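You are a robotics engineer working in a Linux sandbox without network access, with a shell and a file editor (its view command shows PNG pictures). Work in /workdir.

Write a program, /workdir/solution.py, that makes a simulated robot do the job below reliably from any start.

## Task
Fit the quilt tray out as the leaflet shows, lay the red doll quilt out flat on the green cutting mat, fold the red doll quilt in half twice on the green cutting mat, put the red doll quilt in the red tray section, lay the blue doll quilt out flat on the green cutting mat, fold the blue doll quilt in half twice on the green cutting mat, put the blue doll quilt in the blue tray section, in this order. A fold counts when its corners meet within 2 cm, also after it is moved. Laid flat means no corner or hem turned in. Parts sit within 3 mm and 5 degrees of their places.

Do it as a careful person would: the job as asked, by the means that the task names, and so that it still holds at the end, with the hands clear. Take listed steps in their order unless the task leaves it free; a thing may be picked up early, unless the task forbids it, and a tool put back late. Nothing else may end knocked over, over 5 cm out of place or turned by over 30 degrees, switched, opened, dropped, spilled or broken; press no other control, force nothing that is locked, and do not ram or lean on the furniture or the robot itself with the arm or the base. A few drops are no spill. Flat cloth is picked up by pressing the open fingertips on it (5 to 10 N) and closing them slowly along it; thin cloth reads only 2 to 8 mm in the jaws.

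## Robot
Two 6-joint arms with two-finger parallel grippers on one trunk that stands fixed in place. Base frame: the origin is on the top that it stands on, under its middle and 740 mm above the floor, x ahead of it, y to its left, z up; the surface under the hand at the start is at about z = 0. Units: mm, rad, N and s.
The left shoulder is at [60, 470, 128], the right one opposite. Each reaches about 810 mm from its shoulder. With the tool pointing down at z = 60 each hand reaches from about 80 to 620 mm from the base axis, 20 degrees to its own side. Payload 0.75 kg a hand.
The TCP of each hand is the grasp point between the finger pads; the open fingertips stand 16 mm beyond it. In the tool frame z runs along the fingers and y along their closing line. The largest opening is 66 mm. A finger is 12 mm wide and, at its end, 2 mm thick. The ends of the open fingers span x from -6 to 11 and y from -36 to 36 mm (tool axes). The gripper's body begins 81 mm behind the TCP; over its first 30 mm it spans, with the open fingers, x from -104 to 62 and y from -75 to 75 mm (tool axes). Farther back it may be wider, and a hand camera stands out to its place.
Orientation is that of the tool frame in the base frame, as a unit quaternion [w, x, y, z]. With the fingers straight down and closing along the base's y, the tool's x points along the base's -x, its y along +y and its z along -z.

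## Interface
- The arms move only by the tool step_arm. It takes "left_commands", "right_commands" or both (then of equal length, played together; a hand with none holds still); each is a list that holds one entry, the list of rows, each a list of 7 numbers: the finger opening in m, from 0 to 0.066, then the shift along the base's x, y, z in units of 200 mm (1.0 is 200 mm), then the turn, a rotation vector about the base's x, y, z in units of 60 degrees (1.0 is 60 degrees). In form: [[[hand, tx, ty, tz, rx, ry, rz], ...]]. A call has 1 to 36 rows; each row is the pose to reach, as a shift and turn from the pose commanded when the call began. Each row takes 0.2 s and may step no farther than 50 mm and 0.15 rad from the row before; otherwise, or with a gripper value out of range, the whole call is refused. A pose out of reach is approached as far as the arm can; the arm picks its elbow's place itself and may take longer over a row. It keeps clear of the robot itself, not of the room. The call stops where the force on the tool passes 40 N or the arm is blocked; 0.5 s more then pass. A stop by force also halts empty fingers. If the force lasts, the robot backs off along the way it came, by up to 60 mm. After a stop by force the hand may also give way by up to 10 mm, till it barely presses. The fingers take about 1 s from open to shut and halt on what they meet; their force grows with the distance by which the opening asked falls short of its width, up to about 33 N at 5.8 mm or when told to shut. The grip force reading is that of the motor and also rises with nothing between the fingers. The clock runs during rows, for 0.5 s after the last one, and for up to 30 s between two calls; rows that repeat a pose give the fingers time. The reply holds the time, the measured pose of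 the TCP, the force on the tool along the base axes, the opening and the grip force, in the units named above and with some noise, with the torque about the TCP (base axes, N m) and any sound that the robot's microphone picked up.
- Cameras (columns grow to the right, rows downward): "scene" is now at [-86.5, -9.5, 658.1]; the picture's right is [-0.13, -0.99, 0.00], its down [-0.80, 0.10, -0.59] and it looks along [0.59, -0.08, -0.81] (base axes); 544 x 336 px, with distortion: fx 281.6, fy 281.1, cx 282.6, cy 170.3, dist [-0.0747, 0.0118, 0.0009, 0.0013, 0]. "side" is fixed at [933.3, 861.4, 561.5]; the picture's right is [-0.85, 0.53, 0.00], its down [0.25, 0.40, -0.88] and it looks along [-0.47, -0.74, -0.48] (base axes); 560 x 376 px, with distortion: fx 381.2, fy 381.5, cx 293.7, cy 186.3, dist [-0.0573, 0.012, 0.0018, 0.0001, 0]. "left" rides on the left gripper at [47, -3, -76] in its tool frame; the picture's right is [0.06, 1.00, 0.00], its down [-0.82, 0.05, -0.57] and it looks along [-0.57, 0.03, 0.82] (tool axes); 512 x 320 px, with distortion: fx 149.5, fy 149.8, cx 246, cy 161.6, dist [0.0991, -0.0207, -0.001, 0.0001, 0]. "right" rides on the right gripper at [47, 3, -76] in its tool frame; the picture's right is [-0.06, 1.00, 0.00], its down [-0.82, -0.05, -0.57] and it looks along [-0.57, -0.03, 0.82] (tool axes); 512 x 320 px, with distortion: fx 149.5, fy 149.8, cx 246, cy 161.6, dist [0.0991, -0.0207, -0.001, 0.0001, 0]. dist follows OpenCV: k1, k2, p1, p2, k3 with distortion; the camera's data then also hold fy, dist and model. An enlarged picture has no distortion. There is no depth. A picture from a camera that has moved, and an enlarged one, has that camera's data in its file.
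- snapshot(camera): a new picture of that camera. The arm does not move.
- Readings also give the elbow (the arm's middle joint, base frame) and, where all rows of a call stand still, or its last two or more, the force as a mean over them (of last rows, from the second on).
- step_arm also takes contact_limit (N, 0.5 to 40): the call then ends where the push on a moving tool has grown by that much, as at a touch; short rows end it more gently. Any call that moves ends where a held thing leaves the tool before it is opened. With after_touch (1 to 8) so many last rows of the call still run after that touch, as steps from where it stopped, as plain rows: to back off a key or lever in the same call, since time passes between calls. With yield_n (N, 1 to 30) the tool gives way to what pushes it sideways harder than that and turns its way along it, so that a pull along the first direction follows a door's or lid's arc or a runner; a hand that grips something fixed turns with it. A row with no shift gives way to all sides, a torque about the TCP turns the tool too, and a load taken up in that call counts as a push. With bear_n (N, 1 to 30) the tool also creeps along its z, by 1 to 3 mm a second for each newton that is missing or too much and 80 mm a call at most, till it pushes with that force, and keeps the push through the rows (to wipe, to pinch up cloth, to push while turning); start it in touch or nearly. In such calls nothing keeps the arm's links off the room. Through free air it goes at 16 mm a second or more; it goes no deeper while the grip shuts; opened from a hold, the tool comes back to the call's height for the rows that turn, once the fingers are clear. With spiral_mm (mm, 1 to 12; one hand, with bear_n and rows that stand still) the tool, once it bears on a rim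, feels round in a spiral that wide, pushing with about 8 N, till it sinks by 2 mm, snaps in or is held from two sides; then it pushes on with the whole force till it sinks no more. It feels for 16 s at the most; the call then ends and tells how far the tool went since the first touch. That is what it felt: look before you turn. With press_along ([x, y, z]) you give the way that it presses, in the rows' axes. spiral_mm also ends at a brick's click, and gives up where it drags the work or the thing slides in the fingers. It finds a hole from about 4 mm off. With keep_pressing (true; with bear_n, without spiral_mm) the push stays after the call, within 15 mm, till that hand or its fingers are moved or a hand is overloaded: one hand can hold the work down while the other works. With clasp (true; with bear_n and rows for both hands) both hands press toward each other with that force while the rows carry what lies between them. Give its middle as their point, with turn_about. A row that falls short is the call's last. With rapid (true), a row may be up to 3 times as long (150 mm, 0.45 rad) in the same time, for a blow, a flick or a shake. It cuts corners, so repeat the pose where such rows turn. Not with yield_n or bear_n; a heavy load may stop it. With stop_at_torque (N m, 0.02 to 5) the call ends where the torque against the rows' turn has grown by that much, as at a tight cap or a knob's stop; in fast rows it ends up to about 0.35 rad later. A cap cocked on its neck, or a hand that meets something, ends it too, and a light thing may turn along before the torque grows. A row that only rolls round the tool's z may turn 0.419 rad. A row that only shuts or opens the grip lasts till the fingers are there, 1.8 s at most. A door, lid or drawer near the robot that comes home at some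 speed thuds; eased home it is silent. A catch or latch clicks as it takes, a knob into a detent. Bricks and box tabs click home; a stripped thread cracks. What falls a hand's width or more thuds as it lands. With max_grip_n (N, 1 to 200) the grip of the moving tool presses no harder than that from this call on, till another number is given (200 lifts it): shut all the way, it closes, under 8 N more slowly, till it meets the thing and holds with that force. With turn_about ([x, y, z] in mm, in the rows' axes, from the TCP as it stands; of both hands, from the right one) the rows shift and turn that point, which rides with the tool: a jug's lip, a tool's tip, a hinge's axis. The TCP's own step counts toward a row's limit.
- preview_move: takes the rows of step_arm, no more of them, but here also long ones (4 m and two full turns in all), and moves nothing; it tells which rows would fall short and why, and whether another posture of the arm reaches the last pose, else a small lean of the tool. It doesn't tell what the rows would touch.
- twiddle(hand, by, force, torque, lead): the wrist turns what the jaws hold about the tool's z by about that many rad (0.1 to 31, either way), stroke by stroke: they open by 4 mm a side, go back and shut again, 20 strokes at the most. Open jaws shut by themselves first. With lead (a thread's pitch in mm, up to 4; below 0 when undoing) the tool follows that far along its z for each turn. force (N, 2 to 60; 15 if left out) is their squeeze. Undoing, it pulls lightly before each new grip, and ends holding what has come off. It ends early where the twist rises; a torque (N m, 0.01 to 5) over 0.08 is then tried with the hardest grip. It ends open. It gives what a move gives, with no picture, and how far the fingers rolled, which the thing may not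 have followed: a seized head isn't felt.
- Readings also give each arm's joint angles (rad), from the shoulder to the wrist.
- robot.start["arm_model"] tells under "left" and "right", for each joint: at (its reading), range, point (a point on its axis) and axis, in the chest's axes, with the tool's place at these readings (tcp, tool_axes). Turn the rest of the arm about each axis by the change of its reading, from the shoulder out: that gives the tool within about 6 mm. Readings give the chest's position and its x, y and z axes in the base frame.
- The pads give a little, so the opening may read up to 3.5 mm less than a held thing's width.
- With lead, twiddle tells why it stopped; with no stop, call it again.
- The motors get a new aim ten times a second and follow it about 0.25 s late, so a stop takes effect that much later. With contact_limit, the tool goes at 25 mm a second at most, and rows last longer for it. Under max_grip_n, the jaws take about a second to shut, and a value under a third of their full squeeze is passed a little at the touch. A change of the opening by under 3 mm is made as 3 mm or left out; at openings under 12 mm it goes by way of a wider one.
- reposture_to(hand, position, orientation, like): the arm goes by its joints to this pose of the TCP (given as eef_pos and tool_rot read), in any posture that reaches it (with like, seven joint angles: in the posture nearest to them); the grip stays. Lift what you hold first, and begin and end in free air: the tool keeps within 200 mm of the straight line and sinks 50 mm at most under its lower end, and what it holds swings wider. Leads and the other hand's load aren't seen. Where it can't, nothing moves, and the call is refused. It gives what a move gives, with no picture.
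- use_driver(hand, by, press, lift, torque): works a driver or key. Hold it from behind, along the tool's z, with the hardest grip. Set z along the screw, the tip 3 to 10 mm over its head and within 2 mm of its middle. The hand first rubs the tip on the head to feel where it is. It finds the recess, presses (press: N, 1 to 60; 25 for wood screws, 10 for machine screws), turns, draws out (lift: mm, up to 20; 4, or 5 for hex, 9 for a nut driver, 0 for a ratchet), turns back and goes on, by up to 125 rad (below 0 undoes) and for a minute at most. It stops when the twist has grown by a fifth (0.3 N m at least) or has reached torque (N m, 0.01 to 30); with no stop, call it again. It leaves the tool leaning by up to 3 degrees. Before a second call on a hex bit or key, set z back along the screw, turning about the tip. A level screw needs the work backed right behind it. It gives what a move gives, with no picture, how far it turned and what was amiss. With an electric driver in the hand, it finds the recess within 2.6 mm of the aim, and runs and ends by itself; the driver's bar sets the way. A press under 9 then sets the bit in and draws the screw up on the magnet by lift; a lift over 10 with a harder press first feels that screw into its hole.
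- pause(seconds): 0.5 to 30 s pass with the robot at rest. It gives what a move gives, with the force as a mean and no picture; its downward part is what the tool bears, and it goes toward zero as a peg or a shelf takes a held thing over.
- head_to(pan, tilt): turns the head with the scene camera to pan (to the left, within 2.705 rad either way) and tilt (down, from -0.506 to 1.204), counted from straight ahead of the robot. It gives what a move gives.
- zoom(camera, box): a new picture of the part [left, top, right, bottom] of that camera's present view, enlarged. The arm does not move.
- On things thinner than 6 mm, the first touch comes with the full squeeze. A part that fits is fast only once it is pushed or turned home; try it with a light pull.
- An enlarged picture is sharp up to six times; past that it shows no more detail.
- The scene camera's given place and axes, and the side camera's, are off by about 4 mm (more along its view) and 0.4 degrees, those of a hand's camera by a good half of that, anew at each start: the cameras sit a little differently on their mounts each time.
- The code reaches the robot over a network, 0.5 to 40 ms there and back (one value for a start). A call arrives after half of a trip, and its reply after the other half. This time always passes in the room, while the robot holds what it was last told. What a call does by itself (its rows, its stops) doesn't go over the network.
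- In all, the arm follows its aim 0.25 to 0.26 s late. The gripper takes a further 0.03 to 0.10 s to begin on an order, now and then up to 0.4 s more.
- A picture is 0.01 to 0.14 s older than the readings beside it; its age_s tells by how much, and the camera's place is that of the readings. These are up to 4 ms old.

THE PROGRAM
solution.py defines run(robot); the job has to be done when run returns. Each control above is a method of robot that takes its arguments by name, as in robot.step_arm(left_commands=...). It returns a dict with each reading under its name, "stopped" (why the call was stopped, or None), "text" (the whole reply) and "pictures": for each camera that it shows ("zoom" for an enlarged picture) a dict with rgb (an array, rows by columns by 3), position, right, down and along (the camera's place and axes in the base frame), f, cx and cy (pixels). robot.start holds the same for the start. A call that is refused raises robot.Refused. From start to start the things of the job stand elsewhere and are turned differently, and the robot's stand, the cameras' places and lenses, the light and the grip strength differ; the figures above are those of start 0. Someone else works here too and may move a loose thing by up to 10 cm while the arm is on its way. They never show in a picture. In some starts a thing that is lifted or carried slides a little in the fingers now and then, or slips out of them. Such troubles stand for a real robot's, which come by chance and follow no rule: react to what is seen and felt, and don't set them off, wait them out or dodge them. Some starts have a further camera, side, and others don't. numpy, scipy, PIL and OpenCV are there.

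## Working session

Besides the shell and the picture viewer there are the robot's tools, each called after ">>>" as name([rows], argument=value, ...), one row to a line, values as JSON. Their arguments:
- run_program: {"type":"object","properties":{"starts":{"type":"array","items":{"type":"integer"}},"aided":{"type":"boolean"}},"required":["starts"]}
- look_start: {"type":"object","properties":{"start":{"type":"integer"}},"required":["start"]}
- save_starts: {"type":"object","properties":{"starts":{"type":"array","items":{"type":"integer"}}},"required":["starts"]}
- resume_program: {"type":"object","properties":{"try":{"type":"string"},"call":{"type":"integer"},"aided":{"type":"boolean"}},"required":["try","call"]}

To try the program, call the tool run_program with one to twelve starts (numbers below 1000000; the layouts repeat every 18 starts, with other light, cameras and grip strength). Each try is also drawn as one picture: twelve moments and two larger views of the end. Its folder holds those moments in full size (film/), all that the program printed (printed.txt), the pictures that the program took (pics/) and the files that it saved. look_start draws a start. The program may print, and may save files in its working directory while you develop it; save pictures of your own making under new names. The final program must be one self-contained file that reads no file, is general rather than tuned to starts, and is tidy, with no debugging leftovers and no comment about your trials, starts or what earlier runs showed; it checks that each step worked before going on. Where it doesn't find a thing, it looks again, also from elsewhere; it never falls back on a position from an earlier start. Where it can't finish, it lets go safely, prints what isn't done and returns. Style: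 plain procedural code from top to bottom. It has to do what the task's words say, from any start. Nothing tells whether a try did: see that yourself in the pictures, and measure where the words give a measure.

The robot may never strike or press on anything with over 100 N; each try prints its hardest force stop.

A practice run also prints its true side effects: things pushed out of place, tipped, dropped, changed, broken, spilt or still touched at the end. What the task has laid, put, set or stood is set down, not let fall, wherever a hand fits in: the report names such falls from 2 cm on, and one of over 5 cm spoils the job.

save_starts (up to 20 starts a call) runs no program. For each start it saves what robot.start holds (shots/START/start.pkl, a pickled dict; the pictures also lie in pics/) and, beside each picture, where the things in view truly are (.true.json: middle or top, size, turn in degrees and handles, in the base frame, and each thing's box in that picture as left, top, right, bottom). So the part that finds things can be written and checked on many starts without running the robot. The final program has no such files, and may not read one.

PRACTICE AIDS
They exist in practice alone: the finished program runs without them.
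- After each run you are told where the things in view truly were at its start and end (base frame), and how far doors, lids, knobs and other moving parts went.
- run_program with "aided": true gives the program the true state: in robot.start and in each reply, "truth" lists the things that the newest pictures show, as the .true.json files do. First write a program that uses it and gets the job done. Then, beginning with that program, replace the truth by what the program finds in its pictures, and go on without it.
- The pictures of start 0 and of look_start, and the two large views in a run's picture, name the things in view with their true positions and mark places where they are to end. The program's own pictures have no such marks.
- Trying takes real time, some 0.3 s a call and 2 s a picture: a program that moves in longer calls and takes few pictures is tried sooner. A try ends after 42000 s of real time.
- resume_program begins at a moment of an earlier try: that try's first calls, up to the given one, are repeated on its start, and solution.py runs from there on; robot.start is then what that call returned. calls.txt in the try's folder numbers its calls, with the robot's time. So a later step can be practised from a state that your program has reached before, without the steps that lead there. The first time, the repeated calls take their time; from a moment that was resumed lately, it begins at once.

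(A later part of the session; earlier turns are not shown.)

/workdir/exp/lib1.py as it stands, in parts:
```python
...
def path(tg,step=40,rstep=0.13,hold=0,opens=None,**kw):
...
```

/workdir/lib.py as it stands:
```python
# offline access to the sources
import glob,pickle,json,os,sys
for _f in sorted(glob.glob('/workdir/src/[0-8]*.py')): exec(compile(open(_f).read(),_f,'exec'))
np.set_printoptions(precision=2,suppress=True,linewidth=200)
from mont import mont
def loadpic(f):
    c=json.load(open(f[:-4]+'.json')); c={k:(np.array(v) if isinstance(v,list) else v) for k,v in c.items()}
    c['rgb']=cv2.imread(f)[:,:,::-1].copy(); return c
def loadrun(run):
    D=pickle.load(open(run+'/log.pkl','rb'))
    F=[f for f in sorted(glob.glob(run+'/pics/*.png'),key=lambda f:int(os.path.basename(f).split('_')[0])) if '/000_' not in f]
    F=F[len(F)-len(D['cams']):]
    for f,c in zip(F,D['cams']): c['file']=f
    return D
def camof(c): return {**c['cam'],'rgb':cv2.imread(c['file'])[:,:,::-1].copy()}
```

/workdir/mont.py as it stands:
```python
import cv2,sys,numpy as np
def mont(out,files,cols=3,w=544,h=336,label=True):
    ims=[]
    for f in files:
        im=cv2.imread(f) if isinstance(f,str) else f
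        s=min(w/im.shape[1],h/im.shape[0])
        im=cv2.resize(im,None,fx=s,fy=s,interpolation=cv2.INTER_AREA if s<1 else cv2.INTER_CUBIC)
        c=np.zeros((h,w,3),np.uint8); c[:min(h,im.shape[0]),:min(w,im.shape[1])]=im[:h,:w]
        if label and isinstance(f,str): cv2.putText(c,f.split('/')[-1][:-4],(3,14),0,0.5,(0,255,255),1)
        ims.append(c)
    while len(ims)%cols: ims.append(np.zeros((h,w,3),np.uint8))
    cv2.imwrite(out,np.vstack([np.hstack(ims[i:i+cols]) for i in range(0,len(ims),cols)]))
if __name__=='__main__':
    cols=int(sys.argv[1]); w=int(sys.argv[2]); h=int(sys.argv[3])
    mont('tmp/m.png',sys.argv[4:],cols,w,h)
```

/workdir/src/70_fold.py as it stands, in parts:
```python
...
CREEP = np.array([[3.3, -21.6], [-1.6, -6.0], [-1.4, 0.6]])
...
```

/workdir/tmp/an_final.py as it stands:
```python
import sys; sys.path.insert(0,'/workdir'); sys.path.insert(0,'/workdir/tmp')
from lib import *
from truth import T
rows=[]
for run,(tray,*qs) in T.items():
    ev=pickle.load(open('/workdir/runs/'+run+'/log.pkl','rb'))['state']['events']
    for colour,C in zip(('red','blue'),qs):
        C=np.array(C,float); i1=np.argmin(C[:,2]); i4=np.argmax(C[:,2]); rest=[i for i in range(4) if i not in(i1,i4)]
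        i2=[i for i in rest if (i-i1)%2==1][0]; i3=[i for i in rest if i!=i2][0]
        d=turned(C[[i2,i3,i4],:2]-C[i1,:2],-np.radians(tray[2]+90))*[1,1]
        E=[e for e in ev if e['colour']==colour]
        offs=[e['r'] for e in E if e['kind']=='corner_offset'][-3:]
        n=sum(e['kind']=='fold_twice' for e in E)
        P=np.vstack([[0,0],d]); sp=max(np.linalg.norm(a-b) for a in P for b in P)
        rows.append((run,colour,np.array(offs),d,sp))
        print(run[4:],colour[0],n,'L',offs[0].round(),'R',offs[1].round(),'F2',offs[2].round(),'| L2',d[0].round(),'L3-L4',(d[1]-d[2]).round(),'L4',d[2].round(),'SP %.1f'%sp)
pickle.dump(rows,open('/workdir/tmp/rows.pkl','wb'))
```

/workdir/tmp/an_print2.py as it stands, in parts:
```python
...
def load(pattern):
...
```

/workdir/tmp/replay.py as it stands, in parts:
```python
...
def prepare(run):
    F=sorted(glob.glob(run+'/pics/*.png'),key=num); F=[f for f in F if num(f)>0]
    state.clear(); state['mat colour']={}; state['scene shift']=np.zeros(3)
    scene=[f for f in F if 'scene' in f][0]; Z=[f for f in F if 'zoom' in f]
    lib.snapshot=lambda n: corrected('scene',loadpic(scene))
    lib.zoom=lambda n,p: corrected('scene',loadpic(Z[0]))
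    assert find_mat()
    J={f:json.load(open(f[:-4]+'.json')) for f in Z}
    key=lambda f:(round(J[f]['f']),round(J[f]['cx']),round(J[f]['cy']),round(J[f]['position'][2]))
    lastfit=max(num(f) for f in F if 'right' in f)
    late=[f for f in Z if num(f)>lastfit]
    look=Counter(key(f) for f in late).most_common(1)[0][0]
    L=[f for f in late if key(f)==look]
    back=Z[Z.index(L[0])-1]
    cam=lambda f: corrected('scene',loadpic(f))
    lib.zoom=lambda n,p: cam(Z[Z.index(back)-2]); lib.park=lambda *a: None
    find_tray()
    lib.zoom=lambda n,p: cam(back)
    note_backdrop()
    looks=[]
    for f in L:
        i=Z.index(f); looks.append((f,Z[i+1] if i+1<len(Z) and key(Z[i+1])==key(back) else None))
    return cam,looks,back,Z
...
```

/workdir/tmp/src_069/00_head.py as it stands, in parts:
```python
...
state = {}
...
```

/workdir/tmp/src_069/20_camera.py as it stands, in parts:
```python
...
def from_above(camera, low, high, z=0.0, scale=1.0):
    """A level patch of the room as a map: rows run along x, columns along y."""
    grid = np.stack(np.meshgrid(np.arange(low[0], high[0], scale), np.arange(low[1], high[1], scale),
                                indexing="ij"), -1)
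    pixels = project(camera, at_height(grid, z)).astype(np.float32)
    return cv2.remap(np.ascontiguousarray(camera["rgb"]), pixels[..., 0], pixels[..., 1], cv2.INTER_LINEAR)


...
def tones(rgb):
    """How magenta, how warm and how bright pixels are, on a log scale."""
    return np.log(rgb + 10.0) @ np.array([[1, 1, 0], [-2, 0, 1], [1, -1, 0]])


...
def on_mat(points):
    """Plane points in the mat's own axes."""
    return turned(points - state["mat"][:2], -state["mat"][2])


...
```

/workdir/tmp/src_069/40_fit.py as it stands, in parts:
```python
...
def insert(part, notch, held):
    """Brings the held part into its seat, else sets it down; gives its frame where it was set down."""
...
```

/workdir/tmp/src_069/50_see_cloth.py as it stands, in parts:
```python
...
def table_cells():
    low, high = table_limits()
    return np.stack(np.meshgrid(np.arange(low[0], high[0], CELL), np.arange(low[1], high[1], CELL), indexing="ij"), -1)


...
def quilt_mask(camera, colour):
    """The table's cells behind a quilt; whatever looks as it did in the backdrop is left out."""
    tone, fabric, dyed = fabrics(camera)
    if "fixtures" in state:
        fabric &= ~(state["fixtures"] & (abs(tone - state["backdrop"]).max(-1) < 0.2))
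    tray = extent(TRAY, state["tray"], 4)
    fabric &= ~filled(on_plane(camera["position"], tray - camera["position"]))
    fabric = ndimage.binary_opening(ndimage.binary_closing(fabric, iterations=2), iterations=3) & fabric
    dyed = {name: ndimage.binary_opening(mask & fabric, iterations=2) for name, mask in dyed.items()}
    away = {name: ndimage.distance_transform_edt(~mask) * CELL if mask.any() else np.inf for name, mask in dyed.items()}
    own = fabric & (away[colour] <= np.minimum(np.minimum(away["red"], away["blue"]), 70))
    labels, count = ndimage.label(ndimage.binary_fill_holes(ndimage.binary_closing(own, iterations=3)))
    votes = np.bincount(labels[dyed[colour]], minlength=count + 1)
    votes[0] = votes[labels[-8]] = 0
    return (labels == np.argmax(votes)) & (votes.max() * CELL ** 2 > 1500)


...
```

```bash
cd /workdir && python3 - <<'E'
import json,glob
for s in sorted(glob.glob('shots/*'),key=lambda s:int(s.split('/')[1]))[:20]:
    f=glob.glob(s+'/pics/*scene*.true.json')
    if not f: continue
    T=json.load(open(f[0])); T=T if isinstance(T,list) else T.get('things',T)
    d={t['name']:t for t in T}
    if s.endswith('/0'): print(list(d))
    h=[v for k,v in d.items() if 'holder' in k]; m=d.get('green cutting mat'); tr=[v for k,v in d.items() if k=='quilt tray']
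    p=lambda t:t.get('top',t.get('centre'))
    if h and m: print(s,p(m),[round(a-b) for a,b in zip(p(h[0]),p(m))],h[0].get('yaw'),h[0].get('size'),m.get('yaw'),[round(a-b) for a,b in zip(p(tr[0]),p(m))] if tr else None, tr[0].get('yaw') if tr else None)
E
python3 tmp/an_final.py; cat tmp/truth.py | head -5; ls runs/062_start65 runs/063_start77; ls runs/062_start65/pics | wc -l
```

```text
['oak quilt tray', 'tray divider', 'cedar block', 'lavender block', 'red doll quilt', 'green cutting mat', 'red tray section', 'blue doll quilt', 'blue tray section', 'fittings holder']
shots/0 [380.0, 0.0, 0.0] [-5, -195, 10] -90.0 [56.0, 370.0, 20.0] -90.0 None None
shots/1 [380.0, 0.0, 0.0] [-5, -195, 10] -90.0 [56.0, 370.0, 20.0] -90.0 None None
shots/2 [380.0, -50.0, 0.0] [-4, -183, 10] -90.0 [56.0, 370.0, 20.0] -90.0 None None
shots/3 [380.0, -50.0, 0.0] [3, -191, 10] -87.0 [56.0, 370.0, 20.0] -90.0 None None
shots/4 [380.0, -50.0, 0.0] [10, -186, 10] -90.0 [56.0, 370.0, 20.0] -90.0 None None
shots/5 [380.0, 0.0, 0.0] [-5, -195, 10] -90.0 [56.0, 370.0, 20.0] -90.0 None None
shots/6 [380.0, -50.0, 0.0] [-4, -175, 10] -91.0 [56.0, 370.0, 20.0] -90.0 None None
shots/7 [380.0, 0.0, 0.0] [0, -194, 10] -91.0 [56.0, 370.0, 20.0] -90.0 None None
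shots/8 [380.0, 0.0, 0.0] [7, -195, 10] -90.0 [56.0, 370.0, 20.0] -90.0 None None
shots/9 [380.0, -50.0, 0.0] [11, -182, 10] -92.0 [56.0, 370.0, 20.0] -90.0 None None
shots/10 [380.0, 0.0, 0.0] [-5, -195, 10] -90.0 [56.0, 370.0, 20.0] -90.0 None None
shots/11 [380.0, -50.0, 0.0] [1, -183, 10] -87.0 [56.0, 370.0, 20.0] -90.0 None None
shots/12 [380.0, 0.0, 0.0] [-5, -195, 10] -90.0 [56.0, 370.0, 20.0] -90.0 None None
shots/13 [380.0, 0.0, 0.0] [-5, -195, 10] -90.0 [56.0, 370.0, 20.0] -90.0 None None
shots/14 [380.0, 0.0, 0.0] [-5, -195, 10] -90.0 [56.0, 370.0, 20.0] -90.0 None None
shots/15 [380.0, -50.0, 0.0] [4, -186, 10] -84.0 [56.0, 370.0, 20.0] -90.0 None None
shots/16 [380.0, -50.0, 0.0] [-5, -183, 10] -89.0 [56.0, 370.0, 20.0] -90.0 None None
shots/17 [380.0, -50.0, 0.0] [-5, -179, 10] -90.0 [56.0, 370.0, 20.0] -90.0 None None
start65 r 1 L [-3. 14.] R [ 1. -6.] F2 [ 0. -3.] | L2 [-8. -7.] L3-L4 [  2. -13.] L4 [-3.  3.] SP 13.3
start65 b 2 L [ 1. 10.] R [ 5. -8.] F2 [-6. -0.] | L2 [ -1. -11.] L3-L4 [  5. -12.] L4 [5. 1.] SP 15.6
start66 r 2 L [3. 9.] R [-5. -5.] F2 [-1.  1.] | L2 [ -0. -13.] L3-L4 [  5. -13.] L4 [0. 0.] SP 13.9
start66 b 1 L [-2. 11.] R [ 0. -8.] F2 [-1.  1.] | L2 [  2. -15.] L3-L4 [ 4. -9.] L4 [-0. -4.] SP 15.3
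start67 r 5 L [-5. 15.] R [-2. -5.] F2 [16.  5.] | L2 [-3. -7.] L3-L4 [ -6. -10.] L4 [ 4. 11.] SP 19.3
start67 b 1 L [ 2. 10.] R [-0. -4.] F2 [ 1. -2.] | L2 [-7. -7.] L3-L4 [  8. -13.] L4 [-10.   5.] SP 15.3
start68 r 2 L [-4. 16.] R [-4.  0.] F2 [ 0. -2.] | L2 [-4. -4.] L3-L4 [-6.  1.] L4 [-4. -2.] SP 10.0
start68 b 2 L [13. 14.] R [-1. -1.] F2 [-1. -1.] | L2 [-4. -7.] L3-L4 [ 16. -12.] L4 [-7.  1.] SP 20.6
start69 r 2 L [-2. 11.] R [-1. -3.] F2 [ 1. -3.] | L2 [-4. -6.] L3-L4 [  4. -14.] L4 [-3.  6.] SP 14.6
start69 b 1 L [ 1. 11.] R [ 8. -4.] F2 [-1. -0.] | L2 [ 6. -5.] L3-L4 [  6. -14.] L4 [-3.  8.] SP 15.8
start70 r 1 L [ 7. 12.] R [-0. -5.] F2 [-5. -1.] | L2 [  4. -10.] L3-L4 [ 12. -10.] L4 [-6. -1.] SP 15.6
start70 b 3 L [-3. 11.] R [ 6. -7.] F2 [-2.  1.] | L2 [  1. -16.] L3-L4 [-2. -6.] L4 [ 4. -6.] SP 16.0
start71 r 3 L [12. 12.] R [ 4. -1.] F2 [-6.  6.] | L2 [  5. -10.] L3-L4 [ 12. -10.] L4 [ 6. -3.] SP 22.2
start71 b 1 L [2. 7.] R [ 0. -2.] F2 [-0.  1.] | L2 [-5. -9.] L3-L4 [  4. -13.] L4 [-3.  2.] SP 13.6
start72 r 1 L [-1. 14.] R [ 2. -6.] F2 [-4. -0.] | L2 [  2. -11.] L3-L4 [ 4. -7.] L4 [-0. -3.] SP 11.4
start72 b 1 L [-1.  8.] R [-3. -3.] F2 [-1.  1.] | L2 [ -5. -12.] L3-L4 [  3. -14.] L4 [-5.  3.] SP 15.0
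start73 r 1 L [0. 9.] R [ 2. -6.] F2 [-1. -2.] | L2 [-6. -8.] L3-L4 [  6. -11.] L4 [-2.  0.] SP 12.5
start73 b 1 L [-5. 11.] R [ 0. -6.] F2 [-2.  6.] | L2 [ -1. -12.] L3-L4 [  1. -11.] L4 [-0. -1.] SP 12.0
start74 r 1 L [1. 7.] R [-1. -6.] F2 [2. 2.] | L2 [-7. -5.] L3-L4 [  3. -14.] L4 [-2.  5.] SP 14.3
start74 b 1 L [-0.  7.] R [-2. -1.] F2 [ 1. -3.] | L2 [-6.  1.] L3-L4 [  7. -19.] L4 [-2.  4.] SP 20.2
start75 r 1 L [ 0. 12.] R [ 4. -8.] F2 [-1. -1.] | L2 [  3. -12.] L3-L4 [ 4. -9.] L4 [-4. -1.] SP 13.0
start75 b 1 L [ 1. 11.] R [-0. -3.] F2 [-2.  0.] | L2 [-4. -6.] L3-L4 [  7. -15.] L4 [-1.  3.] SP 16.6
start76 r 2 L [0. 8.] R [-0. -3.] F2 [-0.  2.] | L2 [-7. -7.] L3-L4 [ 10. -12.] L4 [-1.  2.] SP 16.3
start76 b 1 L [1. 9.] R [ 3. -3.] F2 [-3. -2.] | L2 [  3. -14.] L3-L4 [ 3. -9.] L4 [0. 0.] SP 14.3
start77 r 3 L [-3. 13.] R [ 7. -6.] F2 [-4.  2.] | L2 [  7. -15.] L3-L4 [-2. -2.] L4 [ 1. -9.] SP 16.6
start77 b 2 L [ 5. 16.] R [ 1. -4.] F2 [ 2. -1.] | L2 [  5. -14.] L3-L4 [ 10. -10.] L4 [-3. -1.] SP 15.3
start78 r 3 L [-1. 11.] R [ 0. -4.] F2 [0. 2.] | L2 [  1. -13.] L3-L4 [-0. -9.] L4 [ 1. -3.] SP 13.0
start78 b 3 L [-6. 13.] R [-1.  1.] F2 [2. 5.] | L2 [-2. -7.] L3-L4 [ -3. -12.] L4 [-2.  8.] SP 15.0
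start79 r 1 L [-7. 15.] R [ 5. -6.] F2 [-3. -1.] | L2 [ -0. -13.] L3-L4 [-6. -3.] L4 [ 1. -4.] SP 13.0
start79 b 2 L [-2. 11.] R [ 5. -4.] F2 [-1. -5.] | L2 [ 1. -8.] L3-L4 [  4. -16.] L4 [-5.  7.] SP 16.8
start80 r 2 L [ 1. 11.] R [ 5. -7.] F2 [-2.  4.] | L2 [ 11. -16.] L3-L4 [ 2. -7.] L4 [ 4. -5.] SP 19.4
start80 b 1 L [-2. 13.] R [ 1. -5.] F2 [-3.  4.] | L2 [  4. -15.] L3-L4 [ 0. -7.] L4 [ 2. -5.] SP 15.5
start82 r 1 L [ 2. 10.] R [ 1. -6.] F2 [-1.  1.] | L2 [  0. -12.] L3-L4 [ 2. -7.] L4 [-2. -3.] SP 12.0
start82 b 1 L [-4. 12.] R [ 3. -4.] F2 [ 0. -2.] | L2 [  4. -13.] L3-L4 [  2. -12.] L4 [2. 0.] SP 13.6
start83 r 2 L [-8. 15.] R [-2. -1.] F2 [-2.  2.] | L2 [-9. -1.] L3-L4 [-4. -5.] L4 [-1.  1.] SP 9.1
start83 b 2 L [-6. 10.] R [ 0. -6.] F2 [0. 4.] | L2 [ -1. -13.] L3-L4 [-5. -8.] L4 [2. 1.] SP 14.1
start84 r 1 L [-5. 15.] R [ 0. -5.] F2 [-1.  1.] | L2 [  1. -14.] L3-L4 [-1. -6.] L4 [-2. -4.] SP 14.0
start84 b 1 L [-6. 14.] R [-2. -5.] F2 [-5.  2.] | L2 [ -1. -15.] L3-L4 [ -0. -10.] L4 [-1. -3.] SP 15.0
start85 r 2 L [-11.  12.] R [ 1. -5.] F2 [-3.  4.] | L2 [  1. -16.] L3-L4 [-5. -7.] L4 [ 1. -7.] SP 16.0
start85 b 1 L [ 0. 13.] R [ 2. -7.] F2 [-5.  1.] | L2 [  4. -16.] L3-L4 [-1. -8.] L4 [ 1. -5.] SP 16.5
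start86 r 2 L [-5. 13.] R [-0. -4.] F2 [-1.  3.] | L2 [  2. -14.] L3-L4 [-3. -6.] L4 [-3. -1.] SP 14.1
start86 b 1 L [ 0. 12.] R [ 4. -5.] F2 [-1.  1.] | L2 [-4. -9.] L3-L4 [ 2. -7.] L4 [-5. -1.] SP 9.8
start87 r 2 L [-6. 14.] R [ 1. -5.] F2 [-3.  8.] | L2 [  2. -13.] L3-L4 [-3. -9.] L4 [ 8. -7.] SP 16.8
start87 b 8 L [-2. 12.] R [ 1. -4.] F2 [-0.  2.] | L2 [ -1. -10.] L3-L4 [  3. -13.] L4 [2. 2.] SP 13.3
start88 r 6 L [-5. 12.] R [ 4. -5.] F2 [1. 4.] | L2 [-2. -8.] L3-L4 [ -1. -14.] L4 [3. 2.] SP 14.0
start88 b 2 L [-8. 13.] R [-1. -7.] F2 [-3.  2.] | L2 [  2. -16.] L3-L4 [-5. -8.] L4 [ 4. -5.] SP 16.1
# end truth: (tray x,y,yaw), red corners, blue corners
T={}
T['062_start65']=((374,-413,-86),[[215,-509,25],[208,-507,17],[215,-499,9],[212,-496,32]],[[410,-498,12],[421,-498,22],[415,-486,32],[410,-487,9]])
T['062_start66']=((369,-367,-88),[[207,-457,18],[202,-457,13],[202,-444,9],[202,-444,30]],[[406,-438,9],[406,-442,30],[410,-451,24],[409,-453,15]])
T['062_start67']=((376,-368,-89),[[201,-454,16],[202,-446,23],[208,-436,30],[204,-447,9]],[[417,-444,9],[407,-439,28],[415,-452,25],[410,-451,14]])
runs/062_start65:
calls.txt
film
film.png
log.pkl
log.txt
pics
printed.txt
solution.py

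runs/063_start77:
calls.txt
film
film.png
log.pkl
log.txt
pics
printed.txt
solution.py
358
```

```bash
cd /workdir && grep -n -A16 ">> clamp_open_end" runs/063_start77/log.txt | tail -40 | cut -c1-220; cat tmp/stowpics.py
```

```text
1080:[496 943s] >> clamp_open_end
1081-[497 948s]   move right (299.6 17.3 59.3 | -3.0 3.1 58.9) err (-2.1 -3.8 -8.9 | -0.7 0.1 -1.3) F [0.1, 0.4, 2.9] gap 65.9 
1082-[498 949s]   move right (299.6 17.3 33.3 | -3.0 3.1 58.9) err (1.3 1.8 -1.0 | 0.2 -0.2 -0.1) F [-3.6, -4.6, 3.3] gap 65.9 
1083-[499 950s]   hold right {'bear_n': 1.5, 'press_along': [0, 0, -1]} (301.9 19.8 32.1 | -3.1 3.0 59.4) F [-4.0, -5.6, 3.3] gap 65.9 0.0 
1084-[500 954s]   move right (304.5 71.1 32.1 | -3.1 3.0 59.4) err (6.7 -3.6 -0.1 | -0.5 0.9 -0.1) F [-3.1, -7.1, 4.9] gap 65.9 
1085-[501 955s]   move right (311.4 70.8 31.9 | -3.5 3.9 59.3) err (-0.4 -0.1 -0.0 | 0.0 -0.1 -0.0) F [-2.4, -8.7, 5.2] gap 65.9 
1086-[503 958s]   pic 142 side
1087-[504 959s]   move left (302.3 98.6 78.0 | -93.1 -1.2 -20.3) err (2.9 1.7 -2.0 | 0.2 0.3 0.5) F [-0.4, -0.9, -4.7] gap 39.6 
1088-[505 964s]   move left (250.0 490.0 200.0 | 0.0 0.0 0.0) err (2.5 -3.2 6.2 | -0.4 0.1 0.4) F [-4.4, -0.8, -4.1] gap 39.6 
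1089-[505 964s] << clamp_open_end True
1090-[506 967s]   move right (303.3 70.9 240.0 | -2.9 1.5 28.6) err (4.5 -1.5 -14.7 | 0.2 0.0 -0.2) F [0.9, 2.8, -2.7] gap 10.1 
1091-[507 967s]   pic 143 scene
1092-[507 967s]     fit r229 q 0.74 [371.6 -354.9 0.0 | yaw -0.9 tilt 0.0 -0.0] moved (-0.0 0.0 0.0 | -0.0 -0.0 0.0)
1093-[507 967s]     fit r229 q 0.48 [371.5 -362.8 0.0 | yaw -0.9 tilt 0.0 0.0] moved (-0.0 -0.9 0.0 | 0.0 -0.0 -0.0)
1094-[507 967s]     fit r229 q 0.53 [371.7 -346.9 -0.0 | yaw -0.9 tilt 0.0 0.0] moved (-0.0 1.1 -0.0 | 0.0 -0.0 0.1)
1095-[507 967s]     fit r229 q 0.67 [363.9 -354.8 -0.0 | yaw -0.9 tilt 0.0 -0.0] moved (-0.8 0.0 -0.0 | -0.0 -0.0 0.0)
1096-[507 967s]     fit r229 q 0.41 [363.7 -362.7 0.0 | yaw -1.0 tilt 0.0 0.0] moved (-0.8 -0.9 0.0 | 0.0 -0.0 -0.0)
--
1888:[887 1714s] >> clamp_open_end
1889-[888 1718s]   move right (299.7 18.0 59.3 | -3.5 3.6 58.9) err (-0.9 -0.0 -9.8 | -0.1 0.1 -0.9) F [0.5, 0.2, 2.8] gap 65.9 
1890-[889 1719s]   move right (299.7 18.0 33.3 | -3.5 3.6 58.9) err (1.8 -0.1 0.1 | -0.6 0.1 0.0) F [-0.2, 0.8, 3.9] gap 65.9 
1891-[890 1721s]   hold right {'bear_n': 1.5, 'press_along': [0, 0, -1]} (301.7 17.9 31.8 | -4.1 3.8 59.2) F [-0.4, -0.9, 5.1] gap 65.9 0.0 
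1892-[891 1724s]   move right (305.0 71.7 31.8 | -4.1 3.8 59.2) err (7.3 -2.8 0.0 | -0.3 0.6 -0.3) F [-3.0, -8.4, 4.7] gap 65.9 
1893-[893 1727s]   pic 229 side
1894-[894 1729s]   move left (301.9 97.4 78.3 | -93.4 -1.6 -20.1) err (1.6 3.2 -0.8 | -0.0 0.5 0.1) F [-0.7, -0.3, -6.0] gap 40.0 
1895-[895 1733s]   move left (250.0 490.0 200.0 | 0.0 0.0 0.0) err (2.6 -4.4 4.0 | -0.5 -0.1 0.7) F [-4.0, -0.3, -4.7] gap 40.0 
1896-[895 1733s] << clamp_open_end True
1897-[896 1736s]   move right (303.0 70.8 240.0 | -3.6 1.8 28.6) err (4.5 -0.8 -17.2 | -0.1 -0.1 -0.8) F [2.2, 3.1, -3.5] gap 10.4 
1898-[897 1736s]   pic 230 scene
1899-[897 1736s]     fit r229 q 0.75 [368.6 -361.0 -0.0 | yaw 0.7 tilt 0.0 0.0] moved (-0.0 0.2 -0.0 | 0.0 -0.0 0.1)
1900-[897 1736s]     fit r229 q 0.49 [368.7 -369.0 -0.0 | yaw 0.7 tilt 0.0 0.0] moved (-0.0 -0.8 -0.0 | 0.0 -0.0 0.0)
1901-[897 1736s]     fit r229 q 0.55 [368.5 -353.0 -0.0 | yaw 0.8 tilt 0.0 0.0] moved (-0.0 1.2 -0.0 | 0.0 -0.0 0.1)
1902-[897 1736s]     fit r229 q 0.65 [360.8 -361.2 0.0 | yaw 0.7 tilt 0.0 -0.0] moved (-0.8 0.2 0.0 | -0.0 -0.0 0.1)
1903-[897 1736s]     fit r229 q 0.41 [360.8 -369.0 -0.0 | yaw 0.7 tilt 0.0 0.0] moved (-0.9 -0.7 -0.0 | 0.0 -0.0 0.0)
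1904-[897 1736s]     fit r229 q 0.48 [360.6 -353.3 -0.0 | yaw 0.8 tilt 0.0 0.0] moved (-0.9 1.1 -0.0 | 0.0 -0.0 0.1)
import sys; sys.path.insert(0,'.')
from lib import *
ims=[]
for run in sorted(glob.glob(sys.argv[1])):
    try: D=loadrun(run)
    except: continue
    for e in D['state'].get('events',[]):
        if e['kind']=='lay_flat': F=e['r']; w=side_lengths(F)[1]
        if e['kind']=='lies_in_section':
            c=D['cams'][e['k']]; im=cv2.imread(c['file']); cv2.putText(im,'%s %s w%.0f'%(run[-2:],e['colour'],w),(4,30),0,1.0,(0,255,255),2); ims.append(im)
mont('tmp/m.png',ims,5,380,300); print(len(ims))
```

```bash
cd /workdir && python3 mont.py 2 900 550 runs/069_start100/pics/{1137,1146,1168,1169}_zoom.png; ls runs/069_start100/film; python3 - <<'E'
import cv2
im=cv2.imread('/workdir/runs/069_start100/film.png'); print(im.shape)
E
```

```text
00_0s.png
01_45s.png
02_118s.png
03_186s.png
04_294s.png
05_467s.png
06_717s.png
07_890s.png
08_1098s.png
09_1354s.png
10_1797s.png
11_2095s.png
(1000, 1280, 3)
```

View /workdir/tmp/m.png

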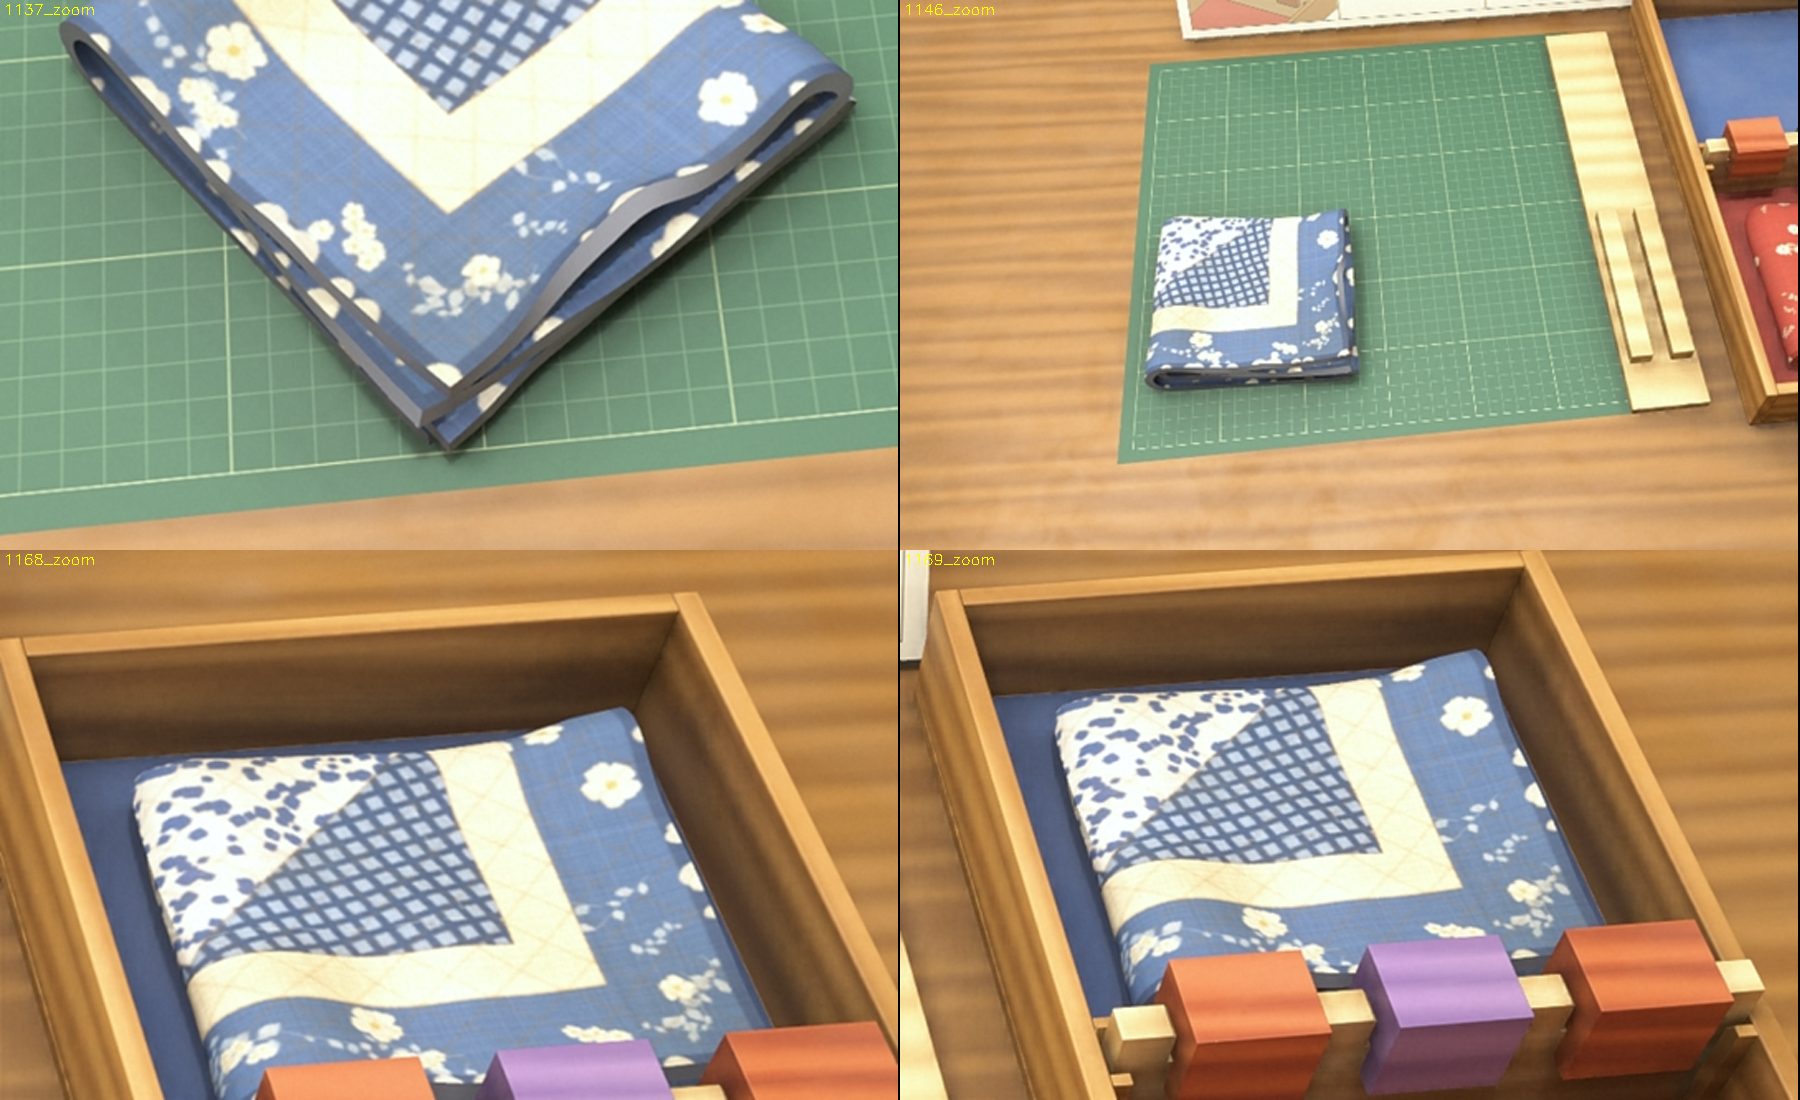

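```bash
cd /workdir && cat > tmp/holder_moves.py <<'E'
import sys; sys.path.insert(0,'/workdir'); sys.path.insert(0,'/workdir/tmp')
from replay import *
import lib
for run in sorted(glob.glob('runs/06[239]_*')):
    try: cam,looks,back,Z=prepare(run)
    except Exception as e: print(run,'fail',repr(e)); continue
    lo=state['mat'][:2]+[-200,-240]; hi=state['mat'][:2]+[220,-110]
    def m(f):
        t=tones(from_above(cam(f),lo,hi,8.0,1.0).astype(np.float32))-state['mat colour']['scene']
        return t[...,2].astype(np.float32)
    a=m(looks[0][0]); out=[]
    for f,_ in looks[::max(1,len(looks)//6)]+looks[-1:]:
        b=m(f); r=cv2.matchTemplate(cv2.copyMakeBorder(b,0,0,0,0,0),a[25:-25,35:-35],cv2.TM_CCOEFF_NORMED); i=np.unravel_index(r.argmax(),r.shape)
        out.append('(%d,%d)'%(i[0]-25,i[1]-35))
    fx=state['fixtures']; c=on_mat(table_cells()); sel=fx&(abs(c[...,0])<170)&(c[...,1]<0)&(c[...,1]>-185)
    print(run[5:],len(looks),'mat',state['mat'].round(),'edge %.0f'%(np.percentile(c[sel][:,1],99) if sel.any() else 0),*out)
E
python3 tmp/holder_moves.py
cat > tmp/an_clamp.py <<'E'
import sys; sys.path.insert(0,'/workdir'); sys.path.insert(0,'/workdir/tmp')
from lib import *
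import re
rows=pickle.load(open('/workdir/tmp/rows.pkl','rb'))
for run,colour,offs,d,sp in rows:
    D=pickle.load(open('/workdir/runs/'+run+'/log.pkl','rb')); E=[e for e in D['state']['events'] if e['colour']==colour]
    cin=[e for e in E if e['kind']=='clin'][-1]; sh=[e for e in E if e['kind']=='clshut'][-1]; pe=[e for e in E if e['kind']=='paend'][-1]
    L=[l for l in D['log'] if l['r'].get('t',0)<=cin['t']]
    k=max(i for i,l in enumerate(L) if l['kw'].get('bear_n')==1.5)
    F=[l['r']['right_wrist_force'] for l in L[k:] if 'right_wrist_force' in l['r']]
    res=d[2]-(0.75*offs[2][::-1]+CREEP[2]); r2=d[0]-(offs[1]+CREEP[1])
    print(run[9:],colour[0],'res L4',res.round(),'L2',r2.round(),'gap',sh['gap']['right'],pe['gap']['right'],'n',len(F)-1,'F',[f[1:] for f in F[:3]],'SP %.0f'%sp)
E
python3 tmp/an_clamp.py
```

```text
062_start65 24 mat [373. -52.   0.] edge -148 (0,0) (0,0) (0,0) (0,0) (0,0) (0,0) (0,0)
062_start66 26 mat [379.  -1.   0.] edge -167 (0,0) (0,0) (0,0) (0,0) (0,0) (0,0) (0,0) (0,0)
062_start67 54 mat [374.  -0.   0.] edge -166 (0,0) (0,0) (0,0) (0,0) (0,-2) (0,-2) (0,-2)
062_start68 26 mat [378.   3.   0.] edge -165 (0,0) (0,0) (0,0) (0,0) (0,0) (0,0) (0,0) (0,0)
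062_start69 26 mat [381. -56.  -0.] edge -144 (0,0) (0,0) (0,0) (0,0) (0,0) (0,0) (0,0) (0,0)
062_start70 29 mat [386. -51.   0.] edge -154 (0,0) (0,0) (0,0) (0,0) (0,0) (0,-1) (0,-1) (0,-1) (0,-1)
062_start71 34 mat [375. -49.   0.] edge -150 (0,0) (0,0) (0,0) (0,0) (0,0) (0,0) (0,0) (0,0)
062_start72 22 mat [373.   9.  -0.] edge -166 (0,0) (0,0) (0,0) (0,0) (0,9) (0,9) (1,9) (0,9) (0,9)
062_start73 18 mat [373.  -2.  -0.] edge -165 (0,0) (0,0) (0,0) (0,0) (0,0) (0,0) (0,0)
062_start74 21 mat [367. -48.   0.] edge -155 (0,0) (0,0) (0,0) (0,0) (0,0) (0,0) (0,0) (0,0)
062_start75 20 mat [375. -51.  -0.] edge -157 (0,0) (0,0) (0,0) (0,0) (0,0) (0,0) (0,0) (0,0)
062_start76 25 mat [377. -43.   0.] edge -157 (0,0) (0,0) (0,0) (0,0) (0,0) (0,0) (0,0) (0,0)
063_start77 51 mat [375.  -6.   0.] edge -165 (0,0) (0,0) (0,0) (0,0) (0,0) (0,0) (0,0) (0,0)
063_start78 41 mat [388. -51.   0.] edge -147 (0,0) (0,0) (0,0) (0,0) (0,0) (0,0) (0,0) (0,0)
063_start79 23 mat [380.   4.   0.] edge -166 (0,0) (0,0) (0,0) (0,0) (0,0) (0,0) (0,0) (0,0) (0,0)
063_start80 29 mat [375.  -9.   0.] edge -167 (0,0) (0,0) (0,0) (0,0) (0,0) (0,0) (-13,6) (-13,6) (-13,6)
063_start81 30 mat [372. -49.  -0.] edge -153 (0,0) (0,0) (0,0) (0,0) (0,0) (0,0) (0,0)
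063_start82 23 mat [381.  -1.  -0.] edge -166 (0,0) (0,0) (0,0) (0,0) (0,0) (0,0) (0,0) (0,0) (0,0)
063_start83 29 mat [376. -46.   0.] edge -146 (0,0) (0,0) (0,0) (0,0) (0,0) (0,0) (0,0) (0,0) (0,0)
063_start84 12 mat [385.   7.   0.] edge 0 (0,0) (0,0) (0,0) (0,0) (0,0) (0,0) (0,0)
063_start85 23 mat [386.  -9.   0.] edge -166 (0,0) (0,0) (0,0) (0,0) (0,0) (0,0) (0,0) (0,0) (0,0)
063_start86 30 mat [373.  -2.  -0.] edge -166 (0,0) (0,0) (0,0) (0,0) (0,0) (0,0) (0,0)
063_start87 71 mat [379. -54.  -0.] edge -143 (0,0) (0,0) (0,0) (0,0) (0,0) (0,0) (0,0) (0,0)
063_start88 75 mat [377. -50.  -0.] edge -154 (0,0) (0,0) (0,0) (0,0) (0,0) (0,0) (0,0) (0,0)
069_start100 63 mat [387.   2.   0.] edge -165 (0,0) (0,0) (0,0) (0,0) (0,0) (0,0) (0,0) (0,0)
069_start89 82 mat [388. -53.   0.] edge -150 (0,0) (0,0) (0,0) (-1,0) (-1,0) (-1,-2) (-1,-2) (-1,-2)
069_start90 18 mat [380.  -3.   0.] edge -165 (0,0) (0,0) (0,0) (0,0) (0,0) (0,0) (0,0)
069_start91 54 mat [379.   7.  -0.] edge -165 (0,0) (0,0) (0,0) (0,0) (0,0) (0,0) (0,0)
069_start92 75 mat [377. -49.  -0.] edge -155 (0,0) (0,0) (-2,1) (-2,1) (-2,1) (-2,1) (-2,1) (-2,1)
069_start93 45 mat [380. -55.  -0.] edge -155 (0,0) (0,0) (0,0) (0,0) (0,0) (0,0) (0,0) (0,0)
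069_start94 71 mat [381. -47.   0.] edge -159 (0,0) (0,0) (0,0) (-24,35) (-19,35) (-15,35) (-25,26) (-23,26)
069_start95 45 mat [375.   3.   0.] edge -165 (0,0) (0,-2) (0,-2) (0,-2) (0,-2) (0,-2) (0,-2) (0,-2)
069_start96 41 mat [382. -61.   0.] edge -137 (0,0) (0,0) (0,0) (0,-1) (0,-1) (0,-1) (0,-1) (0,-1)
069_start97 18 mat [376.   2.  -0.] edge -167 (0,0) (0,0) (0,0) (0,0) (0,0) (0,0) (0,0)
069_start98 45 mat [376.   1.  -0.] edge -166 (0,0) (0,0) (0,0) (0,0) (0,0) (0,0) (0,0) (0,0)
069_start99 33 mat [389. -55.  -0.] edge -152 (0,0) (-2,1) (-2,1) (-2,1) (-2,1) (-2,1) (-2,1) (-2,1)
65 r res L4 [1. 2.] L2 [-7.  5.] gap 10.5 10.4 n 2 F [[1.6, 3.5], [-9.7, 5.0], [-9.8, 5.2]] SP 13
65 b res L4 [7. 4.] L2 [-4.  3.] gap 10.0 9.9 n 2 F [[-5.7, 5.2], [-10.2, 6.7], [-11.4, 7.7]] SP 16
66 r res L4 [1. 1.] L2 [ 6. -2.] gap 11.1 10.7 n 1 F [[-3.9, 4.1], [-9.2, 6.3]] SP 14
66 b res L4 [ 1. -3.] L2 [ 4. -2.] gap 11.5 11.1 n 2 F [[1.4, 4.6], [-9.8, 6.0], [-10.0, 5.9]] SP 15
67 r res L4 [ 2. -2.] L2 [-0.  4.] gap 11.3 10.9 n 2 F [[0.3, 5.6], [-12.2, 6.9], [-11.6, 6.5]] SP 19
67 b res L4 [-7.  4.] L2 [-5.  3.] gap 11.3 10.9 n 2 F [[-2.0, 5.4], [-11.5, 7.4], [-10.9, 7.3]] SP 15
68 r res L4 [-1. -3.] L2 [2. 2.] gap 11.1 10.6 n 2 F [[-4.5, 5.2], [-9.8, 7.1], [-8.5, 5.6]] SP 10
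68 b res L4 [-5.  1.] L2 [-1. -0.] gap 11.4 10.9 n 1 F [[1.4, 2.7], [-8.5, 4.4]] SP 21
69 r res L4 [1. 5.] L2 [-2.  3.] gap 10.7 10.7 n 2 F [[-3.7, 6.0], [-8.9, 7.2], [-10.1, 8.2]] SP 15
69 b res L4 [-1.  8.] L2 [-0.  5.] gap 10.7 10.4 n 1 F [[-0.1, 0.9], [-8.0, 4.6]] SP 16
70 r res L4 [-4.  2.] L2 [6. 1.] gap 10.5 10.5 n 2 F [[-7.6, 7.5], [-10.1, 7.2], [-9.4, 7.3]] SP 16
70 b res L4 [ 4. -5.] L2 [-4. -3.] gap 10.9 10.5 n 2 F [[2.0, 3.1], [-9.5, 6.2], [-10.5, 6.6]] SP 16
71 r res L4 [3. 1.] L2 [ 3. -3.] gap 10.9 10.9 n 2 F [[-2.3, 4.6], [-9.4, 5.8], [-8.0, 5.5]] SP 22
71 b res L4 [-2.  1.] L2 [-4. -1.] gap 10.6 10.2 n 2 F [[-0.2, 3.9], [-9.5, 6.0], [-9.0, 5.7]] SP 14
72 r res L4 [ 1. -1.] L2 [1. 1.] gap 11.3 10.8 n 1 F [[-6.1, 5.3], [-10.5, 6.1]] SP 11
72 b res L4 [-4.  3.] L2 [-0. -3.] gap 10.6 10.4 n 2 F [[-3.7, 4.1], [-10.9, 6.8], [-11.4, 6.7]] SP 15
73 r res L4 [ 1. -0.] L2 [-6.  4.] gap 11.6 10.9 n 1 F [[-5.1, 5.1], [-10.8, 6.5]] SP 13
73 b res L4 [-3. -0.] L2 [0. 0.] gap 12.2 11.6 n 2 F [[0.8, 4.3], [-9.3, 5.0], [-8.1, 5.3]] SP 12
74 r res L4 [-2.  3.] L2 [-4.  7.] gap 11.7 11.4 n 2 F [[-4.4, 4.2], [-11.0, 6.9], [-9.1, 6.4]] SP 14
74 b res L4 [2. 3.] L2 [-3.  8.] gap 11.2 10.9 n 2 F [[-0.9, 5.7], [-11.2, 7.5], [-9.6, 6.5]] SP 20
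75 r res L4 [-2. -1.] L2 [1. 2.] gap 10.3 10.1 n 1 F [[0.3, 3.6], [-6.9, 5.0]] SP 13
75 b res L4 [0. 4.] L2 [-2.  3.] gap 9.4 9.0 n 1 F [[-2.1, 6.1], [-6.4, 6.1]] SP 17
76 r res L4 [-1.  1.] L2 [-6.  2.] gap 11.2 11.2 n 2 F [[-2.7, 4.4], [-7.4, 5.4], [-7.8, 4.2]] SP 16
76 b res L4 [3. 1.] L2 [ 1. -5.] gap 11.5 10.8 n 1 F [[-0.7, 5.0], [-7.8, 5.0]] SP 14
77 r res L4 [ 1. -6.] L2 [ 2. -3.] gap 10.4 10.4 n 2 F [[-5.6, 3.3], [-7.1, 4.9], [-8.7, 5.2]] SP 17
77 b res L4 [-1. -3.] L2 [ 6. -4.] gap 11.2 10.8 n 1 F [[-0.9, 5.1], [-8.4, 4.7]] SP 15
78 r res L4 [ 0. -4.] L2 [ 2. -3.] gap 11.5 11.8 n 1 F [[-3.7, 4.1], [-6.8, 4.4]] SP 13
78 b res L4 [-5.  6.] L2 [ 1. -2.] gap 10.9 10.4 n 1 F [[-3.0, 5.6], [-7.2, 5.0]] SP 15
79 r res L4 [ 3. -2.] L2 [-4. -1.] gap 10.5 10.1 n 2 F [[-4.2, 5.9], [-10.3, 7.0], [-10.7, 6.4]] SP 13
79 b res L4 [1. 8.] L2 [-2.  2.] gap 10.1 9.8 n 2 F [[-0.7, 4.4], [-9.0, 6.3], [-9.2, 4.4]] SP 17
80 r res L4 [ 2. -4.] L2 [ 8. -3.] gap 10.6 10.2 n 2 F [[-4.6, 6.1], [-8.9, 7.4], [-9.7, 7.2]] SP 19
80 b res L4 [ 0. -3.] L2 [ 4. -4.] gap 11.2 10.9 n 2 F [[-6.2, 6.1], [-10.1, 6.6], [-9.5, 6.7]] SP 16
82 r res L4 [-1. -3.] L2 [ 1. -0.] gap 10.5 10.5 n 2 F [[-6.3, 5.9], [-11.7, 7.1], [-10.1, 6.8]] SP 12
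82 b res L4 [ 5. -1.] L2 [ 2. -2.] gap 10.8 10.3 n 2 F [[-4.1, 3.6], [-9.6, 4.9], [-9.9, 6.8]] SP 14
83 r res L4 [-1.  2.] L2 [-5.  7.] gap 10.1 10.1 n 2 F [[1.0, 4.6], [-12.3, 8.7], [-11.3, 6.1]] SP 9
83 b res L4 [ 0. -0.] L2 [ 1. -1.] gap 10.1 10.1 n 2 F [[-1.2, 3.3], [-8.9, 4.4], [-10.6, 7.3]] SP 14
84 r res L4 [-1. -3.] L2 [ 2. -3.] gap 11.2 10.8 n 2 F [[-4.7, 5.0], [-9.4, 6.0], [-11.5, 5.8]] SP 14
84 b res L4 [-1.  0.] L2 [ 3. -4.] gap 12.4 11.6 n 2 F [[-1.2, 4.2], [-11.0, 7.6], [-13.1, 8.2]] SP 15
85 r res L4 [-0. -5.] L2 [ 1. -5.] gap 10.6 10.3 n 2 F [[2.0, 3.8], [-10.3, 9.2], [-9.4, 4.2]] SP 16
85 b res L4 [ 2. -2.] L2 [ 3. -4.] gap 11.5 10.8 n 1 F [[0.9, 4.4], [-10.6, 6.1]] SP 16
86 r res L4 [-3. -1.] L2 [ 4. -3.] gap 10.9 10.5 n 2 F [[-5.2, 4.5], [-10.1, 6.4], [-9.7, 6.8]] SP 14
86 b res L4 [-4. -1.] L2 [-6.  2.] gap 10.5 10.2 n 1 F [[-6.5, 5.5], [-8.6, 6.4]] SP 10
87 r res L4 [ 3. -5.] L2 [ 2. -2.] gap 10.4 10.4 n 2 F [[1.7, 2.8], [-5.8, 4.0], [-9.9, 7.4]] SP 17
87 b res L4 [2. 2.] L2 [-1.  1.] gap 10.0 9.6 n 1 F [[-5.3, 5.1], [-7.0, 3.7]] SP 13
88 r res L4 [1. 1.] L2 [-5.  3.] gap 10.1 9.8 n 2 F [[0.5, 2.2], [-8.8, 5.7], [-10.3, 6.2]] SP 14
88 b res L4 [ 4. -4.] L2 [ 4. -3.] gap 11.5 11.3 n 2 F [[0.4, 3.8], [-8.5, 5.7], [-10.2, 6.2]] SP 16
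```

```bash
cd /workdir && cat > tmp/seq.py <<'E'
# the course of a run from its pictures: l = look, P = flat (3 prints), 1 = first fold measured, 2 = second fold measured, T = tray
import sys; sys.path.insert(0,'/workdir'); sys.path.insert(0,'/workdir/tmp')
import glob,json,os,re
from collections import Counter
num=lambda f:int(os.path.basename(f).split('_')[0])
for run in sorted(glob.glob(sys.argv[1])):
    F=sorted(glob.glob(run+'/pics/*.png'),key=num); last=max(num(f) for f in F if 'right' in f)
    Z=[f for f in F if 'zoom' in f and num(f)>last]; J={f:json.load(open(f[:-4]+'.json')) for f in Z}
    Z=[f for f in Z if J[f]['position'][0]<200]
    key=lambda f:(round(J[f]['f']),round(J[f]['cx']),round(J[f]['cy']))
    look=Counter(key(f) for f in Z).most_common(1)[0][0]
    s=''
    for f in Z:
        k=key(f)
        if k==look: s+='l'
        elif k[0]>1.9*look[0] and s: s+='t' if k[1]<-100 and k[2]>-300 else 'z'
        elif s: s+='.'
    s=s.replace('.','').replace('zzzzz','P1').replace('zzz','P').replace('z','2').replace('tt','T ')
    print(run[5:],open(run+'/calls.txt').read().split('\n')[-2].split()[1],re.sub('l+',lambda m:'%s'%('·'*len(m.group())),s))
E
python3 tmp/seq.py 'runs/06[239]_*'
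```

```text
062_start65 972.9 ····P12··22··2T t······P12··22····P12··22··2T t
062_start66 990.8 ····P2······P1··2··T ········P1··2··T 
062_start67 1865.1 ············P1·········P1···P1········P1·····P1··2··t·········P1··2··T 
062_start68 962.4 ······P12··P12··22··2T ·····P2·····P12··22··2T t
062_start69 992.6 ····P12··22······P12··22··2T t······P12··22··2T t
062_start70 1056.9 ····P1··2··T ······P2·········P2··P1··2··T 
062_start71 1238.8 ·······Pt22····Pt22····Pt22··t2··2T t···········P12··t2··22T 
062_start72 847.0 ·····P1··2··T ·········P1··2··T 
062_start73 766.1 ····P12··22··2T t······P12··22··22T 
062_start74 823.7 ····Pt22··t2··2T t·········Pt22··t2··2T t
062_start75 794.0 ····P12··t2··2T t········P12··22··22T 
062_start76 942.2 ······Pt2·····Pt22··t2··2T t······Pt22··t2··22T 
063_start77 1753.6 ········P1··········P1···P1··2··t········P1··2············P1··2··T 
063_start78 1450.3 ·····Pt22··t2····Pt22··t2·······Pt22··t2··2T t·····Pt22·····Pt22···Pt22··t2··2T t
063_start79 852.4 ······P12··22··2T t······P12···P12··22··22T 
063_start80 1075.5 ····P1·····P1··2··T ············P1··2··T 
063_start81 1184.3 ······························
063_start82 885.0 ········P12··t2··2T t·······P12··t2··22T 
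063_start83 1036.1 ·····Pt22··Pt22··t2··2T t·····Pt22··t2·······Pt22··t2··2T t
063_start84 931.4 ········P1··2··T 
063_start85 907.5 ········P12···P12··22··2T t····P12··t2··22T 
063_start86 1061.7 ··········P1·····P1··2··t·······P1··2··T 
063_start87 2331.4 ····P12·····P12··t2··2T t·······P12···Pt22······P12···P12··t2········P12···P12··22··········P12··22········P12··22··2T t
063_start88 2424.8 ···········P1··2···········P1··2·······P1········P1····P1··2·······P1··2··T ······P1··2·····P1··2··T 
069_start100 2095.3 ·····P1········P1······P1··2·······P1··P1····P1··········P1··2··T ···········P1··2··T 
069_start89 2698.6 ·······P1··2······P1··2········P1··2········P1··2··T ······P1····P1··2········P1··2······P1··2·······P1··P1··2··T 
069_start90 1008.2 ········P1······P1··2··T P12T 
069_start91 1834.2 ····P········P1··2··t·····P1··P1··2·········P1··2··········P····P1··2··T 
069_start92 2388.7 ···········P1····P1··2············P1········P1··2··········P····P1··2··T ···········P1···P1··2··T 
069_start93 1547.6 ············P1··2·········P1··2··T ·····P1·········P1··2··T 
069_start94 2391.3 ····P1··2········P1···P1··2··T ··················································
069_start95 1526.5 ·········P1··2··T ············P1····P1··2··········P1··2··T 
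069_start96 1450.5 ····P1··2······P1·····P1··2··T ········P1··2······P1··2··T 
069_start97 738.0 ·····P1··2··T ·····P1··2··T 
069_start98 1578.6 ····P1··2··T ···········P1·····P1··2······P1··2··t·····P1··2··T 
069_start99 1222.5 ······P1·····P1·····P1··2··T ·········P1··2··T 
```

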